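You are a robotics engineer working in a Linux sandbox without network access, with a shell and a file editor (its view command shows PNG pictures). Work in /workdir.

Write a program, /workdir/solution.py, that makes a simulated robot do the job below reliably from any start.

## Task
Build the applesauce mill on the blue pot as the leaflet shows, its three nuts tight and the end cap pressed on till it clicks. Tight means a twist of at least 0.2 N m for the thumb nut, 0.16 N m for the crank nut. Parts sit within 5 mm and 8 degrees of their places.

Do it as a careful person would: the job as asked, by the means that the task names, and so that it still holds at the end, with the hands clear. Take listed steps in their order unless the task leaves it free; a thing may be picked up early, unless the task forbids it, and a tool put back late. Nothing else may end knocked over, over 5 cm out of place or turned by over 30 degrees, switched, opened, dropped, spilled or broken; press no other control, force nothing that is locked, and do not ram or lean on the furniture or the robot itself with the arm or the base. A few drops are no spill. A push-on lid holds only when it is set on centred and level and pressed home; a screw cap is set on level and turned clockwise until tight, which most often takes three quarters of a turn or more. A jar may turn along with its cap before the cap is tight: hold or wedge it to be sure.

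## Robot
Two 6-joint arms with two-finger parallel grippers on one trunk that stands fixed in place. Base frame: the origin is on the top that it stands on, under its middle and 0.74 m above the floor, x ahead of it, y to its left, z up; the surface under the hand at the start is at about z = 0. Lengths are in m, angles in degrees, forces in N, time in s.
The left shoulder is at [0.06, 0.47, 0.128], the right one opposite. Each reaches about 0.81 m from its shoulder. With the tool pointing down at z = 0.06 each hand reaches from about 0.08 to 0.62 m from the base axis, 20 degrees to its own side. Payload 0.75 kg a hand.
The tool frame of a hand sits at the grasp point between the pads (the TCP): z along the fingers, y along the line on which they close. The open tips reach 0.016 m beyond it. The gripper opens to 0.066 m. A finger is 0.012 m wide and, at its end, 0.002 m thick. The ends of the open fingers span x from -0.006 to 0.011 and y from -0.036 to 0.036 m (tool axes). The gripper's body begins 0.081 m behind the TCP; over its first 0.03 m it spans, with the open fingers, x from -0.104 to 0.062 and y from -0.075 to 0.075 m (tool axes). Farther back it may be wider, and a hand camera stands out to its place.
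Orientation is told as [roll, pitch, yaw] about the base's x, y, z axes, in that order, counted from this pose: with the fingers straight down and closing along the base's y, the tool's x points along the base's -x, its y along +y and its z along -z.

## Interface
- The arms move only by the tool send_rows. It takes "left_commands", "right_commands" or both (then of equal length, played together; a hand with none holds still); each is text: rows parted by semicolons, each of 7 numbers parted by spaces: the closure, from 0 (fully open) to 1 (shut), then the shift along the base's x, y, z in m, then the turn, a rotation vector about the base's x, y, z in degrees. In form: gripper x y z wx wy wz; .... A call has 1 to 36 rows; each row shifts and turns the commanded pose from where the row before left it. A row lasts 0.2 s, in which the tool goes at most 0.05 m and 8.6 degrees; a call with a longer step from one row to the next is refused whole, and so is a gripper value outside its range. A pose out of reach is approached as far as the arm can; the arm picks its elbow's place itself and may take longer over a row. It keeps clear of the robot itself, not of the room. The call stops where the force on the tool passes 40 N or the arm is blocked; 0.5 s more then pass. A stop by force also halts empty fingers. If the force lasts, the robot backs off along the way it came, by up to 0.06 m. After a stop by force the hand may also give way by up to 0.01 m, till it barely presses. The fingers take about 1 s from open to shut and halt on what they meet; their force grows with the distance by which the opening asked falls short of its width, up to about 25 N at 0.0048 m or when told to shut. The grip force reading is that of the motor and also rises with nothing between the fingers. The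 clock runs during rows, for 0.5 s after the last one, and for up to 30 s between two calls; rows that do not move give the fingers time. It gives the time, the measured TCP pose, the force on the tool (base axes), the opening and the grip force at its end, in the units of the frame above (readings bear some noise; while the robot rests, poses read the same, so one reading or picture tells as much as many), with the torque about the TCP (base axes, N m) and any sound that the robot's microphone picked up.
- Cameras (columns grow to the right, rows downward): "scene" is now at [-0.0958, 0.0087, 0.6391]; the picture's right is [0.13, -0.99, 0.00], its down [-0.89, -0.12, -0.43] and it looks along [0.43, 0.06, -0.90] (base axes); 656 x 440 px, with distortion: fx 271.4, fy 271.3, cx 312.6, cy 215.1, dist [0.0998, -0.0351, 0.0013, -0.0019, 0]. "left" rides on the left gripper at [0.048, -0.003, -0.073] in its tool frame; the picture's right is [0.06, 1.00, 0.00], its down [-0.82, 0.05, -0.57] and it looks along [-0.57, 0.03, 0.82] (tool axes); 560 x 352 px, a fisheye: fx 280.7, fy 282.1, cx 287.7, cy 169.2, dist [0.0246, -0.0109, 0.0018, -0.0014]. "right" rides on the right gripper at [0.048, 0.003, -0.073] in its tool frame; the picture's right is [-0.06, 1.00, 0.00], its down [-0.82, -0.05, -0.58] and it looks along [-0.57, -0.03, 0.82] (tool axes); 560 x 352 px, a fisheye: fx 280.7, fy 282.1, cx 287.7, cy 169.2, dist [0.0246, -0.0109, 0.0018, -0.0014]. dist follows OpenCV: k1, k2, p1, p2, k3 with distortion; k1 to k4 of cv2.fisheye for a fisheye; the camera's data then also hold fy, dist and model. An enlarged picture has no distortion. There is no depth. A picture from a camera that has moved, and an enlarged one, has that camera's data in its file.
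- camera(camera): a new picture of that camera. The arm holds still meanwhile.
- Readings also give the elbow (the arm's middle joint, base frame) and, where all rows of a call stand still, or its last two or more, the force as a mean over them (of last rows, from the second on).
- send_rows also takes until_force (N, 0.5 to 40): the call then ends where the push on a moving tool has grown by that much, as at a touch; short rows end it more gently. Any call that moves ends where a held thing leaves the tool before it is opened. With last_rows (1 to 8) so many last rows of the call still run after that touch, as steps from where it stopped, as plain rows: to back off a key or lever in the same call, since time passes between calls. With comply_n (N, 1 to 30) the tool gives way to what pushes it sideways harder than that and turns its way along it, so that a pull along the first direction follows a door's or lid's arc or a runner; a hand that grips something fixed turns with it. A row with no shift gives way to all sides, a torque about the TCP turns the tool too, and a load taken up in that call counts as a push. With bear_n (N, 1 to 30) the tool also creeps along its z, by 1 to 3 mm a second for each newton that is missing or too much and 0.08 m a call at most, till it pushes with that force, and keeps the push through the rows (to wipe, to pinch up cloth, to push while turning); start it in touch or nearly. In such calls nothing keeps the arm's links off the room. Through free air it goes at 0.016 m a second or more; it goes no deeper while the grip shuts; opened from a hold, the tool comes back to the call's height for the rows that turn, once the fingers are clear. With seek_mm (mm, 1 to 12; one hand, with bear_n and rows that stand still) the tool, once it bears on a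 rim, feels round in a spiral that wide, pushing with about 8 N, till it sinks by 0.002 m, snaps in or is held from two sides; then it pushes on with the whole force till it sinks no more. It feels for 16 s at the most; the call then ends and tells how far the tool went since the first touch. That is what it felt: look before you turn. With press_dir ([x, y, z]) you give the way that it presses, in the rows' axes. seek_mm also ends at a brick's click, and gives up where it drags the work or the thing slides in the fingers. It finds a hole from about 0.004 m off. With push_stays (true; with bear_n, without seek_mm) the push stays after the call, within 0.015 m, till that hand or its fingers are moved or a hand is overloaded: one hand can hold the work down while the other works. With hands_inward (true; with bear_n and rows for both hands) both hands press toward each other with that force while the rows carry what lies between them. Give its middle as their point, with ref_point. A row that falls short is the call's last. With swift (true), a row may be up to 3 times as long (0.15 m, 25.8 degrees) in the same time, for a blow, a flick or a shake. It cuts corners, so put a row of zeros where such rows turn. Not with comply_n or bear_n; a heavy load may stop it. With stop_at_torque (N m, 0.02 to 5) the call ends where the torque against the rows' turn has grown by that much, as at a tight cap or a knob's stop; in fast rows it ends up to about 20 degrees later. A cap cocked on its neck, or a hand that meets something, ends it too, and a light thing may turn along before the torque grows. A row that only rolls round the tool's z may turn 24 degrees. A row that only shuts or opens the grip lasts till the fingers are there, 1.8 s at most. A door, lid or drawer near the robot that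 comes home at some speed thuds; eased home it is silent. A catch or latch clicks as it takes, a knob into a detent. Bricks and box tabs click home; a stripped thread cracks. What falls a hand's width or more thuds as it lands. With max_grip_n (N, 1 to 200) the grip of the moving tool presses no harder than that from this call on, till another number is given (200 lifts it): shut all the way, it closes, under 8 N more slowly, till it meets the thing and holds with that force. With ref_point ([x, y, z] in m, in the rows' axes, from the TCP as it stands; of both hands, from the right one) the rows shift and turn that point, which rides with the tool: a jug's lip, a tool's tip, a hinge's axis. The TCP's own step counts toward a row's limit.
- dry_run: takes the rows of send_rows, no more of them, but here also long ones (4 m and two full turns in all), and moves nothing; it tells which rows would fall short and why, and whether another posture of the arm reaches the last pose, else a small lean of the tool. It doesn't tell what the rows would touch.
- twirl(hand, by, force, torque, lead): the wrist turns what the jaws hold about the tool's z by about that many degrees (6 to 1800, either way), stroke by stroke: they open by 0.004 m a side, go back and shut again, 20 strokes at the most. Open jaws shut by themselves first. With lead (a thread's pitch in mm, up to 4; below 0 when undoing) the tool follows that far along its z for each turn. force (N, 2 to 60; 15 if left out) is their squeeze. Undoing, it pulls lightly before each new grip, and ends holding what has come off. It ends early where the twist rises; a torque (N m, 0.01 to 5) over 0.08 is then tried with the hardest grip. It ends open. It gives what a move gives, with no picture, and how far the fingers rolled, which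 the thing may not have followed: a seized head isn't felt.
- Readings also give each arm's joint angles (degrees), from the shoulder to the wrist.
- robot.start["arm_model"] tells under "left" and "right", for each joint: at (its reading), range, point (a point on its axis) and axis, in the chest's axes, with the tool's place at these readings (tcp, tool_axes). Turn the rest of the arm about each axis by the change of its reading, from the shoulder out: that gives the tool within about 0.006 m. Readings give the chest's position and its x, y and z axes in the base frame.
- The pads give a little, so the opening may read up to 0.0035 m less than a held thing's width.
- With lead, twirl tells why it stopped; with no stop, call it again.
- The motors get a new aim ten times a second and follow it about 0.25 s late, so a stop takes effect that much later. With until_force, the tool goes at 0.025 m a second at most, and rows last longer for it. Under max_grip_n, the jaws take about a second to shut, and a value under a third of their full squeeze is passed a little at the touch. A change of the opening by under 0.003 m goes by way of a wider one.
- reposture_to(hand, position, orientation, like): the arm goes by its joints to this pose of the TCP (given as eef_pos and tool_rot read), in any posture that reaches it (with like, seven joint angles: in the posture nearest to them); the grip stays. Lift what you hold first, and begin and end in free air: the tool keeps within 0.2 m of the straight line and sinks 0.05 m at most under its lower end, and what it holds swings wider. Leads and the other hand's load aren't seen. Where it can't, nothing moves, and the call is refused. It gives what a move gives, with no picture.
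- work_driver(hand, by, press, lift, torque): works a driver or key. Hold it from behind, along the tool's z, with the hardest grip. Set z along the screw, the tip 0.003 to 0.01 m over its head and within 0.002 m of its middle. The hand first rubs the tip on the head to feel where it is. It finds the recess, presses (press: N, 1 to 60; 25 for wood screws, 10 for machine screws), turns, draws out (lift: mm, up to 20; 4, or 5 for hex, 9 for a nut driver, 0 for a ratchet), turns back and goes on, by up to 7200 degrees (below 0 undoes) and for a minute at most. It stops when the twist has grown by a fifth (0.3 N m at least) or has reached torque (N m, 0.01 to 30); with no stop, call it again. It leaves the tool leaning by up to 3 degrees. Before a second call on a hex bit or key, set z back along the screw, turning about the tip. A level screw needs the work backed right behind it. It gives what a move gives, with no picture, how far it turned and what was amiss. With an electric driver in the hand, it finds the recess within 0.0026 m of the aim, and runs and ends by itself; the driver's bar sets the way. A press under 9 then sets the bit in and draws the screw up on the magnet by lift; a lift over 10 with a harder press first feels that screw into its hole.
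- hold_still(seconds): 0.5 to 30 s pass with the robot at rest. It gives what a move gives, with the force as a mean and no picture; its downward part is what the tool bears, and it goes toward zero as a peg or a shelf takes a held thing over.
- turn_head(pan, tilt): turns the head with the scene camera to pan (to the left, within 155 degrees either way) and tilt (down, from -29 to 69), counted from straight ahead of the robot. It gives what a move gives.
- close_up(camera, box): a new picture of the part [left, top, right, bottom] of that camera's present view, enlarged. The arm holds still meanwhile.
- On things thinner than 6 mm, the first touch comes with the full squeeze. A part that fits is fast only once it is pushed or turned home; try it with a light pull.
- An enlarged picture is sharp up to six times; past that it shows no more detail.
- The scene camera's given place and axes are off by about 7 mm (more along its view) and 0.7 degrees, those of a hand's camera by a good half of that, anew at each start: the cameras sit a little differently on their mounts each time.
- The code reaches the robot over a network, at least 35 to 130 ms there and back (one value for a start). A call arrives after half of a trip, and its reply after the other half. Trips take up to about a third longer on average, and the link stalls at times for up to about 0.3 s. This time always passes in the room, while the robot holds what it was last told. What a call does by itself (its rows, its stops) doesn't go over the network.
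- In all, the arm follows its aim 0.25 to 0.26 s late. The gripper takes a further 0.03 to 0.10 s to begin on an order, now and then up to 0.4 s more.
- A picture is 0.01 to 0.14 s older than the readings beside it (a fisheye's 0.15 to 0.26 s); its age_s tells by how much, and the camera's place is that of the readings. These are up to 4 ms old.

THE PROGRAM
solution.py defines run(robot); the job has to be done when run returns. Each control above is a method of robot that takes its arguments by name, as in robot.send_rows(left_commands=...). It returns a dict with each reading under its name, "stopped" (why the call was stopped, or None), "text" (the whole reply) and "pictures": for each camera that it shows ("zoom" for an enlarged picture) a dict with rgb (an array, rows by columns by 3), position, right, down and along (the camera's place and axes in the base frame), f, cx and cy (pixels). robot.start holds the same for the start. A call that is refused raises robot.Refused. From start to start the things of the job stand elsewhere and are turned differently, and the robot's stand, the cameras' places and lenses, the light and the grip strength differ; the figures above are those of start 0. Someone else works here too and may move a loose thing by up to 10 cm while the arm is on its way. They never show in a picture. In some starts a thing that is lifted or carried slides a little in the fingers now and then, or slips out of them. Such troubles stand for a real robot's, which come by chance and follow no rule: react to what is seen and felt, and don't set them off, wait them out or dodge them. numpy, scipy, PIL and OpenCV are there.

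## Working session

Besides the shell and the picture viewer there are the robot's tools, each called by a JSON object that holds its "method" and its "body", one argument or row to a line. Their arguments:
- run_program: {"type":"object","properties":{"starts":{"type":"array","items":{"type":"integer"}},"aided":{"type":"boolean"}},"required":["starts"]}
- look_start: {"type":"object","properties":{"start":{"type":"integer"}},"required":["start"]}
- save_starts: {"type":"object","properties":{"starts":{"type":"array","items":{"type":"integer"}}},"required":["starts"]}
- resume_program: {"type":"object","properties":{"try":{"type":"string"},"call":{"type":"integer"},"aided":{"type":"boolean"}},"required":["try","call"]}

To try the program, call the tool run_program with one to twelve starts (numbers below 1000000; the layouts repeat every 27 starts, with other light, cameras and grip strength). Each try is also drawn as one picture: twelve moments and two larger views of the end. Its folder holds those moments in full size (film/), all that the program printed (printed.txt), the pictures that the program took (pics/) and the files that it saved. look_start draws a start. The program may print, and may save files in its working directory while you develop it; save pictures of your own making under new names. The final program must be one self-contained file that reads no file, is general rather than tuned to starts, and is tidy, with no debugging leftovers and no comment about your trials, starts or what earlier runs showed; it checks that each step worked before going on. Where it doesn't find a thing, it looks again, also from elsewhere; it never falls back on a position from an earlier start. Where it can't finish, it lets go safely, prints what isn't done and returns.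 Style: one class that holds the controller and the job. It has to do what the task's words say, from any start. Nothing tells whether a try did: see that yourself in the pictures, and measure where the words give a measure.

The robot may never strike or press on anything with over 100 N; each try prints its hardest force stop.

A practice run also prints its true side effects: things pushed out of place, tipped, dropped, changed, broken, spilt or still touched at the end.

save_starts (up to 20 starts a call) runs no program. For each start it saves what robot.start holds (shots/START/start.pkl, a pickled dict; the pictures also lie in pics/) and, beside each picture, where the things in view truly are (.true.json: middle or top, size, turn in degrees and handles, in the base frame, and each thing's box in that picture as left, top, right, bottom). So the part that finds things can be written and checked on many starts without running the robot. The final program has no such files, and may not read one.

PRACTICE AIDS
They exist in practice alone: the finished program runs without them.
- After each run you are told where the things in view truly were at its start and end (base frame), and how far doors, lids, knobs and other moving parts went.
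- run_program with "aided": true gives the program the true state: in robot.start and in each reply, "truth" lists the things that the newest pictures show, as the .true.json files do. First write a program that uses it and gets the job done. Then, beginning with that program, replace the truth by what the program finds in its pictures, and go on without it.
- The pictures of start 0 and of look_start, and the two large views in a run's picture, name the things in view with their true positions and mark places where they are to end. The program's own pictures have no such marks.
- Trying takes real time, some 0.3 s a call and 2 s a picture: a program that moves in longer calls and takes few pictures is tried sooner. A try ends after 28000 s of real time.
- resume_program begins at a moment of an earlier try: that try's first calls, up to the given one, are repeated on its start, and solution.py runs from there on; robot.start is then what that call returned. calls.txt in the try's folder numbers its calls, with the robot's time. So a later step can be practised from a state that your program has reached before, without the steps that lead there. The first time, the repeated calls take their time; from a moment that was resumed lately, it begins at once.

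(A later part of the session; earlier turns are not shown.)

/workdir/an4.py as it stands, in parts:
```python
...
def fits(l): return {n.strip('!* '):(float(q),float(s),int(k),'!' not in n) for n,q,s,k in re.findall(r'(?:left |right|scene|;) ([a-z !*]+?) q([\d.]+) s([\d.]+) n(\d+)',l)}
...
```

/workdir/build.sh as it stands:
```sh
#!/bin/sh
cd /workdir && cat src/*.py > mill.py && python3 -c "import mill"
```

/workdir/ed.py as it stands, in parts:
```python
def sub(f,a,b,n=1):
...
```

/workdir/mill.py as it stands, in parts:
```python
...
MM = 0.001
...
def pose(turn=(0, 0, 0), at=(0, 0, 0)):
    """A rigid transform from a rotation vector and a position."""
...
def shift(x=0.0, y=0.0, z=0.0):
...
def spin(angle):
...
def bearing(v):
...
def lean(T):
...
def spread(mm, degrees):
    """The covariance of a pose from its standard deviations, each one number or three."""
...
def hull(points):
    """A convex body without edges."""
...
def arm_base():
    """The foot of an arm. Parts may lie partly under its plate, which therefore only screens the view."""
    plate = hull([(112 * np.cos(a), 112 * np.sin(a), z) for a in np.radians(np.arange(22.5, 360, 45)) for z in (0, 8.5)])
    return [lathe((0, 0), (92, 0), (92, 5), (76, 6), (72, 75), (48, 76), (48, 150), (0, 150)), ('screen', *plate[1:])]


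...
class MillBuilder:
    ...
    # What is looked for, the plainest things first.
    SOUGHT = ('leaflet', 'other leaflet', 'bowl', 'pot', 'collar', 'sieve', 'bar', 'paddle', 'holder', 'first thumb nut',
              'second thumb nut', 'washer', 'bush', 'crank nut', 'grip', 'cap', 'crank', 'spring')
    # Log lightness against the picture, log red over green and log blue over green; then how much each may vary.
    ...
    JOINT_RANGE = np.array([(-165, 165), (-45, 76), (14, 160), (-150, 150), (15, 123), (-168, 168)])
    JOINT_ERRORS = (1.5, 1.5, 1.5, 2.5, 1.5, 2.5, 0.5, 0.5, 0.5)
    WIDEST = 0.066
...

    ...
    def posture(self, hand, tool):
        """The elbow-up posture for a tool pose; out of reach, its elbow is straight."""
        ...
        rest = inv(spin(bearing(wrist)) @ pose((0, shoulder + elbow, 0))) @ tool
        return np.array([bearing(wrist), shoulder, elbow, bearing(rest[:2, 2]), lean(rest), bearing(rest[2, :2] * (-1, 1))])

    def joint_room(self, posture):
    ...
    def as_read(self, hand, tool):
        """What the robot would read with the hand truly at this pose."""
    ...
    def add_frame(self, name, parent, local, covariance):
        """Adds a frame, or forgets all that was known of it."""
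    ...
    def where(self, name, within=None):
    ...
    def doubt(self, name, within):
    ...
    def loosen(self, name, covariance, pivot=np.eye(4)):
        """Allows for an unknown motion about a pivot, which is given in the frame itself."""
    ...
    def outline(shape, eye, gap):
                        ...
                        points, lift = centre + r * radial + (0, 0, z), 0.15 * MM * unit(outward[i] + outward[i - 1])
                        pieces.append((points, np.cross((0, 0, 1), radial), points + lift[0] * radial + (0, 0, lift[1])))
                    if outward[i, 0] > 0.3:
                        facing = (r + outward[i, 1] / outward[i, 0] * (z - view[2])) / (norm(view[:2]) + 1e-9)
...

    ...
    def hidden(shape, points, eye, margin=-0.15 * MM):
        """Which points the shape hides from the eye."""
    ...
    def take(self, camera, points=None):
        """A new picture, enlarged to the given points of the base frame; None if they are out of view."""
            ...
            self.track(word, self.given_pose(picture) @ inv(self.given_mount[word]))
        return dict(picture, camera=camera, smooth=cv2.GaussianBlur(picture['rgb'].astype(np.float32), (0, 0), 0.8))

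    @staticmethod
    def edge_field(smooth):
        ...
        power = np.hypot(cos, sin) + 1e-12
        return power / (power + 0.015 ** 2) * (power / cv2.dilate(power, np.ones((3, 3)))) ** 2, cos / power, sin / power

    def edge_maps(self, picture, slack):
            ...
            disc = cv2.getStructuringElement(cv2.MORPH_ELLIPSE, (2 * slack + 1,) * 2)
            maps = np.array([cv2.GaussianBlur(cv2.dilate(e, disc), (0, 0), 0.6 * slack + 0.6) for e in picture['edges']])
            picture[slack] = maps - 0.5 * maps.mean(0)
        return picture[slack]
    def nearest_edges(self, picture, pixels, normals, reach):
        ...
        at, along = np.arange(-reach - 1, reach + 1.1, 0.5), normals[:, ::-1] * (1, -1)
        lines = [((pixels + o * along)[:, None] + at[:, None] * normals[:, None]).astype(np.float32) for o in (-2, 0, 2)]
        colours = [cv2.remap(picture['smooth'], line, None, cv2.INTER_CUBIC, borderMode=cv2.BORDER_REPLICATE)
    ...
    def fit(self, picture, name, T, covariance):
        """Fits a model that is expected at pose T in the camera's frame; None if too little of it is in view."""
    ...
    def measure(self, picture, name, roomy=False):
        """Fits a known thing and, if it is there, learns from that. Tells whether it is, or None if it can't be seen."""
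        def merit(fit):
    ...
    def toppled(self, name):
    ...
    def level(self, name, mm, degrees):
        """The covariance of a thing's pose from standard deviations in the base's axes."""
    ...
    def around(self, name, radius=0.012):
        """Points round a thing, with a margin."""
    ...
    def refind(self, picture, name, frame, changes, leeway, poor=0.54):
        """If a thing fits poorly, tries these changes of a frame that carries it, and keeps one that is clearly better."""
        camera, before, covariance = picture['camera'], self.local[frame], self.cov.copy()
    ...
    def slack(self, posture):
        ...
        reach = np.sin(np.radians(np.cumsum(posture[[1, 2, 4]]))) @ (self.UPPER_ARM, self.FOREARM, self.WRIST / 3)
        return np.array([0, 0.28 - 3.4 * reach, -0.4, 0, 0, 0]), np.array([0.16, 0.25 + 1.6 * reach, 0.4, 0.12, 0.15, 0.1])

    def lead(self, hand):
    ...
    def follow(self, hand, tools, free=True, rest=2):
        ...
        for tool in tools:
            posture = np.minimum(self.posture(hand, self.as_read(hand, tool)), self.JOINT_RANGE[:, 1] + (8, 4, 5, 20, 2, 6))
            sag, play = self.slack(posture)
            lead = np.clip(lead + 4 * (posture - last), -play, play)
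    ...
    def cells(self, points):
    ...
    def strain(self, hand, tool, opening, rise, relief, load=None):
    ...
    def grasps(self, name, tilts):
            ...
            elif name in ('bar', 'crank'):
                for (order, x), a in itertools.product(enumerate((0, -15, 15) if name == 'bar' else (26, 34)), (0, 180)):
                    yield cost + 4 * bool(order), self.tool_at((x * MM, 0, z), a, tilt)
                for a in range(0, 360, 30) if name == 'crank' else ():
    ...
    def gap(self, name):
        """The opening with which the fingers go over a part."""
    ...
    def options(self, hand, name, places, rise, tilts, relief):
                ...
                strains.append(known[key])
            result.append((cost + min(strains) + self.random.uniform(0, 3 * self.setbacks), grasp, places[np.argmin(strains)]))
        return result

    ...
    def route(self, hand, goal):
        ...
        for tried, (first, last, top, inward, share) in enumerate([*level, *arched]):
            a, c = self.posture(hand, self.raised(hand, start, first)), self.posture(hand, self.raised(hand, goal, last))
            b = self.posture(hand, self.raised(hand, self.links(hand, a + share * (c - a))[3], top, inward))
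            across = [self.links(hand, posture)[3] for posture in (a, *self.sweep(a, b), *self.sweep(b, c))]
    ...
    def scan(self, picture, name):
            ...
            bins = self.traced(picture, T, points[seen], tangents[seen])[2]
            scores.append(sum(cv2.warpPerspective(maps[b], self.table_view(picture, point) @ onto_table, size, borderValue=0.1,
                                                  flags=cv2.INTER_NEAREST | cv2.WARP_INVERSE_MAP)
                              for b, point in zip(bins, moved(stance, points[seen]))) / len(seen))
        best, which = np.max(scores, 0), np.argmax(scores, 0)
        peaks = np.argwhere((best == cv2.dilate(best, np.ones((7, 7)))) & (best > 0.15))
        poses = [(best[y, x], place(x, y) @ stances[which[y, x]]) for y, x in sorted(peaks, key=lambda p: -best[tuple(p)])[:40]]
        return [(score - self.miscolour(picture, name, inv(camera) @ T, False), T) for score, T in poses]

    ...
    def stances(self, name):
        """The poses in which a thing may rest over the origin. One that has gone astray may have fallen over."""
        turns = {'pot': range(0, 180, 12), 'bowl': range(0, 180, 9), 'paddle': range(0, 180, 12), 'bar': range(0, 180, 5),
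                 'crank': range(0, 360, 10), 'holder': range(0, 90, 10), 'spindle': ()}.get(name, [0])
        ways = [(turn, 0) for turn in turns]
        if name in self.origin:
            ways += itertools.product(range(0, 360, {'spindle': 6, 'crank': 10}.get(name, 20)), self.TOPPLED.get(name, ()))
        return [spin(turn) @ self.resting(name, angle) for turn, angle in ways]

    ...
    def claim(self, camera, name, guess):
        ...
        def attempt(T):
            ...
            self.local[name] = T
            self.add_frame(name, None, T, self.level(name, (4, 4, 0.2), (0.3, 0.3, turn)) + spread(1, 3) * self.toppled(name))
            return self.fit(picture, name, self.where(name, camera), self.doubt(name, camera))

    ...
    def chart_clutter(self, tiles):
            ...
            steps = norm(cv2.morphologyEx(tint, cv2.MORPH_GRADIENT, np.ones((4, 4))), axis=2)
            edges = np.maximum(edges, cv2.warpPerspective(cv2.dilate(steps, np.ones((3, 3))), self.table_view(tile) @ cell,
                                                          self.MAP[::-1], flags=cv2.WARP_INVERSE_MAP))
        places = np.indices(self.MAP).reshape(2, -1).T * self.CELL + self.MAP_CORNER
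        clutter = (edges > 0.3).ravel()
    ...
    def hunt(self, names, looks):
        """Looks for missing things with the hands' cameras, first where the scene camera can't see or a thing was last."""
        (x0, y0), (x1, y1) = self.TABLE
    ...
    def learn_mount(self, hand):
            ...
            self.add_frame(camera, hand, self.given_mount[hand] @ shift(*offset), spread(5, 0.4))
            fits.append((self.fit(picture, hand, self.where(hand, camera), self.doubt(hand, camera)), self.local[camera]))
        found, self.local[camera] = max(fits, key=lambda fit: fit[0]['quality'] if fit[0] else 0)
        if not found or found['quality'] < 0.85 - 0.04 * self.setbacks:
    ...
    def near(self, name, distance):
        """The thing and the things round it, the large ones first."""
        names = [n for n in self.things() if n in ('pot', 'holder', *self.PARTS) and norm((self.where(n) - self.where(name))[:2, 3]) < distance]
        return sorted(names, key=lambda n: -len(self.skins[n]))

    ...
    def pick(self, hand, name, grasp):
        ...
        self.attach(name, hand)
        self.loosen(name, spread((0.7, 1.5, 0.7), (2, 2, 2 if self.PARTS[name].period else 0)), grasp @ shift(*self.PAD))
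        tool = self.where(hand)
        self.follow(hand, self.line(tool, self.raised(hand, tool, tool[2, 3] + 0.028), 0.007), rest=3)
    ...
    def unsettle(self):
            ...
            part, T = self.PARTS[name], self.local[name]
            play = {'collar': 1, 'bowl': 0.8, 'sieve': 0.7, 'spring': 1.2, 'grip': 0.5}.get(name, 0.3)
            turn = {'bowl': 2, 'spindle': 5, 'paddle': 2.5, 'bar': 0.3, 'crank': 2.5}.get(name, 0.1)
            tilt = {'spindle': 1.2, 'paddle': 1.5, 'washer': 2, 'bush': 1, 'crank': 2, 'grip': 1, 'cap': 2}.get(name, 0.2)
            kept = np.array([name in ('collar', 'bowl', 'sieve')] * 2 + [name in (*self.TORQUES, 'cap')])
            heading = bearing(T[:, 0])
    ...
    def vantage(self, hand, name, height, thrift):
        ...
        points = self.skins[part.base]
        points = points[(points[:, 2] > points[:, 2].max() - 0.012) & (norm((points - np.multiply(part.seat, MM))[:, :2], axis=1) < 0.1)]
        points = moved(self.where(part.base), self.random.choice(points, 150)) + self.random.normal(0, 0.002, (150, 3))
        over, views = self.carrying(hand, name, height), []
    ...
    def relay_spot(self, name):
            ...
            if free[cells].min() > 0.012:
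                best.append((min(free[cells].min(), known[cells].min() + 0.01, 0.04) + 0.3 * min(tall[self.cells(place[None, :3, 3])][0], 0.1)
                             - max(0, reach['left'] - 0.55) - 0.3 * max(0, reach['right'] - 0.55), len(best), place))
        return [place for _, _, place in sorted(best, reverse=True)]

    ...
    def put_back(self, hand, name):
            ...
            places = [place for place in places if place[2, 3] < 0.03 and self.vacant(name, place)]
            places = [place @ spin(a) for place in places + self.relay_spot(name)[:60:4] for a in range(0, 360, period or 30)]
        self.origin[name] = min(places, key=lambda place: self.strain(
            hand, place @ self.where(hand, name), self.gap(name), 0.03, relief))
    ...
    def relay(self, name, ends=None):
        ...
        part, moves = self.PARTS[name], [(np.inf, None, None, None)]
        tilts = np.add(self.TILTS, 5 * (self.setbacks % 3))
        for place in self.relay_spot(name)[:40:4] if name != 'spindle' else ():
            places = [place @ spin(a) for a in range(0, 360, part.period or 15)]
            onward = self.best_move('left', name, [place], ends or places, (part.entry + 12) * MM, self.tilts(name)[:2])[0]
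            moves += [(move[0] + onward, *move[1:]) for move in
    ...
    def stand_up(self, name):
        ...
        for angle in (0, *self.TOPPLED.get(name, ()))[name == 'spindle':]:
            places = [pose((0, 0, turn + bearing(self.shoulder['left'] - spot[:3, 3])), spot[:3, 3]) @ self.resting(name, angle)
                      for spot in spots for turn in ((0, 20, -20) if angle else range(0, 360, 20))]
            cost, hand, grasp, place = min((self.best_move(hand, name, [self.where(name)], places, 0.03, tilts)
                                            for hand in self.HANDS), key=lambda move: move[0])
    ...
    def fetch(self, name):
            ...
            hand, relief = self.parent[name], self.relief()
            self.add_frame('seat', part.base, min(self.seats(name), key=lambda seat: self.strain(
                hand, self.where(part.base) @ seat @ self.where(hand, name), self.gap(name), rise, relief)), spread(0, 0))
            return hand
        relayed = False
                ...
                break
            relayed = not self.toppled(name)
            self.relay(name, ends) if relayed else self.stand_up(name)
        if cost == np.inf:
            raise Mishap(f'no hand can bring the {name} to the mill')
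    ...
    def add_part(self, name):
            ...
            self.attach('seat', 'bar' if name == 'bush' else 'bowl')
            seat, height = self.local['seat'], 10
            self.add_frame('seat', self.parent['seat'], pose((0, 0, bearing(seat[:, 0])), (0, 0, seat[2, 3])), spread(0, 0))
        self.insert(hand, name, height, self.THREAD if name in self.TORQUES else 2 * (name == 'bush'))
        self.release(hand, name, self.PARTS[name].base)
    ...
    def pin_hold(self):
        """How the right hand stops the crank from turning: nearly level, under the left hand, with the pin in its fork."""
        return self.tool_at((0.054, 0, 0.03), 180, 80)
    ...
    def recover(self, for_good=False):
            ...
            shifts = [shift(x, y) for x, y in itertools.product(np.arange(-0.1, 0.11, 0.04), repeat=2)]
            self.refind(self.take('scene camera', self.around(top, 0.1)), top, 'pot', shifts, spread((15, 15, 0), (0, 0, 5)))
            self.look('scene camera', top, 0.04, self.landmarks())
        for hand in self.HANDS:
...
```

```bash
cd /workdir && cp mill.py /tmp/mill_before.py && cat > /tmp/e.py <<'EOF'
import sys; sys.path.insert(0,'/workdir')
from ed import *
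sub('00',"""    plate = hull([(112 * np.cos(a), 112 * np.sin(a), z) for a in np.radians(np.arange(22.5, 360, 45)) for z in (0, 8.5)])
""","""    angles = np.radians(np.arange(22.5, 360, 45))
    plate = hull([(112 * np.cos(a), 112 * np.sin(a), z) for a in angles for z in (0, 8.5)])
""")
sub('00',"""'paddle', 'holder', 'first thumb nut',
              'second thumb nut',""","""'paddle', 'holder',
              'first thumb nut', 'second thumb nut',""")
sub('10',"""        return np.array([bearing(wrist), shoulder, elbow, bearing(rest[:2, 2]), lean(rest), bearing(rest[2, :2] * (-1, 1))])
""","""        roll, tool_roll = bearing(rest[:2, 2]), bearing(rest[2, :2] * (-1, 1))
        return np.array([bearing(wrist), shoulder, elbow, roll, lean(rest), tool_roll])
""")
sub('20',"""                        pieces.append((points, np.cross((0, 0, 1), radial), points + lift[0] * radial + (0, 0, lift[1])))
""","""                        lifted = points + lift[0] * radial + (0, 0, lift[1])
                        pieces.append((points, np.cross((0, 0, 1), radial), lifted))
""")
sub('20',"""        return power / (power + 0.015 ** 2) * (power / cv2.dilate(power, np.ones((3, 3)))) ** 2, cos / power, sin / power
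""","""        strength = power / (power + 0.015 ** 2) * (power / cv2.dilate(power, np.ones((3, 3)))) ** 2
        return strength, cos / power, sin / power
""")
sub('20',"""0.6 * slack + 0.6) for e in picture['edges']])""","""0.6 * slack + 0.6)
                             for e in picture['edges']])""")
sub('20',""".astype(np.float32) for o in (-2, 0, 2)]""",""".astype(np.float32)
                 for o in (-2, 0, 2)]""")
sub('20','''"""Fits a known thing and, if it is there, learns from that. Tells whether it is, or None if it can't be seen."""''','''"""Fits a known thing and, if it is there, learns from that. Tells whether it is; None if it is hidden."""''')
sub('20','''"""If a thing fits poorly, tries these changes of a frame that carries it, and keeps one that is clearly better."""''','''"""If a thing fits poorly, tries these changes of a frame that carries it, and keeps a clearly better one."""''')
sub('30',"""        return np.array([0, 0.28 - 3.4 * reach, -0.4, 0, 0, 0]), np.array([0.16, 0.25 + 1.6 * reach, 0.4, 0.12, 0.15, 0.1])
""","""        return (np.array([0, 0.28 - 3.4 * reach, -0.4, 0, 0, 0]),
                np.array([0.16, 0.25 + 1.6 * reach, 0.4, 0.12, 0.15, 0.1]))
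""")
sub('30',"""            posture = np.minimum(self.posture(hand, self.as_read(hand, tool)), self.JOINT_RANGE[:, 1] + (8, 4, 5, 20, 2, 6))
""","""            posture = np.minimum(self.posture(hand, self.as_read(hand, tool)), self.JOINT_STOPS)
""")
sub('00',"""    JOINT_ERRORS =""","""    JOINT_STOPS = JOINT_RANGE[:, 1] + (8, 4, 5, 20, 2, 6)
    JOINT_ERRORS =""")
sub('40',"""                for (order, x), a in itertools.product(enumerate((0, -15, 15) if name == 'bar' else (26, 34)), (0, 180)):
""","""                spots = (0, -15, 15) if name == 'bar' else (26, 34)
                for (order, x), a in itertools.product(enumerate(spots), (0, 180)):
""")
sub('40',"""            result.append((cost + min(strains) + self.random.uniform(0, 3 * self.setbacks), grasp, places[np.argmin(strains)]))
""","""            cost += min(strains) + self.random.uniform(0, 3 * self.setbacks)
            result.append((cost, grasp, places[np.argmin(strains)]))
""")
sub('40',"""            a, c = self.posture(hand, self.raised(hand, start, first)), self.posture(hand, self.raised(hand, goal, last))
""","""            a = self.posture(hand, self.raised(hand, start, first))
            c = self.posture(hand, self.raised(hand, goal, last))
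""")
sub('50',"""            scores.append(sum(cv2.warpPerspective(maps[b], self.table_view(picture, point) @ onto_table, size, borderValue=0.1,
                                                  flags=cv2.INTER_NEAREST | cv2.WARP_INVERSE_MAP)
""","""            scores.append(sum(cv2.warpPerspective(maps[b], self.table_view(picture, point) @ onto_table, size,
                                                  borderValue=0.1, flags=cv2.INTER_NEAREST | cv2.WARP_INVERSE_MAP)
""")
sub('50',"""        poses = [(best[y, x], place(x, y) @ stances[which[y, x]]) for y, x in sorted(peaks, key=lambda p: -best[tuple(p)])[:40]]
""","""        peaks = sorted(peaks, key=lambda peak: -best[tuple(peak)])[:40]
        poses = [(best[y, x], place(x, y) @ stances[which[y, x]]) for y, x in peaks]
""")
sub('50',"""'paddle': range(0, 180, 12), 'bar': range(0, 180, 5),
                 'crank': range(0, 360, 10), 'holder': range(0, 90, 10), 'spindle': ()}.get(name, [0])
        ways = [(turn, 0) for turn in turns]
""","""'paddle': range(0, 180, 12),
                 'bar': range(0, 180, 5), 'crank': range(0, 360, 10), 'holder': range(0, 90, 10), 'spindle': ()}
        ways = [(turn, 0) for turn in turns.get(name, [0])]
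""")
sub('50',"""            ways += itertools.product(range(0, 360, {'spindle': 6, 'crank': 10}.get(name, 20)), self.TOPPLED.get(name, ()))
""","""            step = {'spindle': 6, 'crank': 10}.get(name, 20)
            ways += itertools.product(range(0, 360, step), self.TOPPLED.get(name, ()))
""")
sub('50',"""            self.add_frame(name, None, T, self.level(name, (4, 4, 0.2), (0.3, 0.3, turn)) + spread(1, 3) * self.toppled(name))
""","""            leeway = self.level(name, (4, 4, 0.2), (0.3, 0.3, turn)) + spread(1, 3) * self.toppled(name)
            self.add_frame(name, None, T, leeway)
""")
sub('50',"""            edges = np.maximum(edges, cv2.warpPerspective(cv2.dilate(steps, np.ones((3, 3))), self.table_view(tile) @ cell,
                                                          self.MAP[::-1], flags=cv2.WARP_INVERSE_MAP))
""","""            steps = cv2.warpPerspective(cv2.dilate(steps, np.ones((3, 3))), self.table_view(tile) @ cell,
                                        self.MAP[::-1], flags=cv2.WARP_INVERSE_MAP)
            edges = np.maximum(edges, steps)
""")
sub('50','''"""Looks for missing things with the hands' cameras, first where the scene camera can't see or a thing was last."""''','''"""Looks for missing things with the hands' cameras, first in hidden places and where they were last."""''')
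sub('60',"""            fits.append((self.fit(picture, hand, self.where(hand, camera), self.doubt(hand, camera)), self.local[camera]))
""","""            found = self.fit(picture, hand, self.where(hand, camera), self.doubt(hand, camera))
            fits.append((found, self.local[camera]))
""")
sub('60',"""*self.PARTS) and norm((self.where(n)""","""*self.PARTS)
                 and norm((self.where(n)""")
sub('60',"""        self.loosen(name, spread((0.7, 1.5, 0.7), (2, 2, 2 if self.PARTS[name].period else 0)), grasp @ shift(*self.PAD))
""","""        turn = 2 if self.PARTS[name].period else 0
        self.loosen(name, spread((0.7, 1.5, 0.7), (2, 2, turn)), grasp @ shift(*self.PAD))
""")
sub('60',"""            tilt = {'spindle': 1.2, 'paddle': 1.5, 'washer': 2, 'bush': 1, 'crank': 2, 'grip': 1, 'cap': 2}.get(name, 0.2)
""","""            tilt = dict(spindle=1.2, paddle=1.5, washer=2, bush=1, crank=2, grip=1, cap=2).get(name, 0.2)
""")
sub('60',"""play = {'collar': 1, 'bowl': 0.8, 'sieve': 0.7, 'spring': 1.2, 'grip': 0.5}.get""","""play = dict(collar=1, bowl=0.8, sieve=0.7, spring=1.2, grip=0.5).get""")
sub('60',"""turn = {'bowl': 2, 'spindle': 5, 'paddle': 2.5, 'bar': 0.3, 'crank': 2.5}.get""","""turn = dict(bowl=2, spindle=5, paddle=2.5, bar=0.3, crank=2.5).get""")
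sub('60',"""        points = points[(points[:, 2] > points[:, 2].max() - 0.012) & (norm((points - np.multiply(part.seat, MM))[:, :2], axis=1) < 0.1)]
""","""        nearby = norm((points - np.multiply(part.seat, MM))[:, :2], axis=1) < 0.1
        points = points[nearby & (points[:, 2] > points[:, 2].max() - 0.012)]
""")
sub('60',"""                best.append((min(free[cells].min(), known[cells].min() + 0.01, 0.04) + 0.3 * min(tall[self.cells(place[None, :3, 3])][0], 0.1)
                             - max(0, reach['left'] - 0.55) - 0.3 * max(0, reach['right'] - 0.55), len(best), place))
""","""                room = min(free[cells].min(), known[cells].min() + 0.01, 0.04)
                room += 0.3 * min(tall[self.cells(place[None, :3, 3])][0], 0.1)
                stretch = max(0, reach['left'] - 0.55) + 0.3 * max(0, reach['right'] - 0.55)
                best.append((room - stretch, len(best), place))
""")
sub('60',"""            places = [place @ spin(a) for place in places + self.relay_spot(name)[:60:4] for a in range(0, 360, period or 30)]
""","""            places += self.relay_spot(name)[:60:4]
            places = [place @ spin(a) for place in places for a in range(0, 360, period or 30)]
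""")
sub('60',"""        tilts = np.add(self.TILTS, 5 * (self.setbacks % 3))
""","""        tilts, rise = np.add(self.TILTS, 5 * (self.setbacks % 3)), (part.entry + 12) * MM
""")
sub('60',"""ends or places, (part.entry + 12) * MM, self""","""ends or places, rise, self""")
sub('60',"""            places = [pose((0, 0, turn + bearing(self.shoulder['left'] - spot[:3, 3])), spot[:3, 3]) @ self.resting(name, angle)
                      for spot in spots for turn in ((0, 20, -20) if angle else range(0, 360, 20))]
""","""            stance, turns = self.resting(name, angle), (0, 20, -20) if angle else range(0, 360, 20)
            places = [pose((0, 0, turn + bearing(self.shoulder['left'] - spot[:3, 3])), spot[:3, 3]) @ stance
                      for spot in spots for turn in turns]
""")
sub('60',"""            self.add_frame('seat', part.base, min(self.seats(name), key=lambda seat: self.strain(
                hand, self.where(part.base) @ seat @ self.where(hand, name), self.gap(name), rise, relief)), spread(0, 0))
""","""            seat = min(self.seats(name), key=lambda seat: self.strain(
                hand, self.where(part.base) @ seat @ self.where(hand, name), self.gap(name), rise, relief))
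            self.add_frame('seat', part.base, seat, spread(0, 0))
""")
sub('60',"""            relayed = not self.toppled(name)
            self.relay(name, ends) if relayed else self.stand_up(name)
""","""            if self.toppled(name):
                self.stand_up(name)
            else:
                self.relay(name, ends)
                relayed = True
""")
sub('60',"""            seat, height = self.local['seat'], 10
            self.add_frame('seat', self.parent['seat'], pose((0, 0, bearing(seat[:, 0])), (0, 0, seat[2, 3])), spread(0, 0))
""","""            seat, height = spin(bearing(self.local['seat'][:, 0])) @ shift(z=self.local['seat'][2, 3]), 10
            self.add_frame('seat', self.parent['seat'], seat, spread(0, 0))
""")
sub('60','''"""How the right hand stops the crank from turning: nearly level, under the left hand, with the pin in its fork."""''','''"""How the right hand stops the crank: nearly level, under the left hand, with the pin between its fingers."""''')
sub('60',"""            self.refind(self.take('scene camera', self.around(top, 0.1)), top, 'pot', shifts, spread((15, 15, 0), (0, 0, 5)))
""","""            picture = self.take('scene camera', self.around(top, 0.1))
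            self.refind(picture, top, 'pot', shifts, spread((15, 15, 0), (0, 0, 5)))
""")
EOF
python3 /tmp/e.py && ./build.sh && grep -n '.\{121,\}' src/*.py; cp mill.py solution.py; df -h /workdir /tmp | cat; du -sh /workdir
```

```text
Filesystem      Size  Used Avail Use% Mounted on
/dev/vda        252G  1.5G   80G   2% /
/dev/vda        252G  1.5G   80G   2% /
122M	/workdir
```

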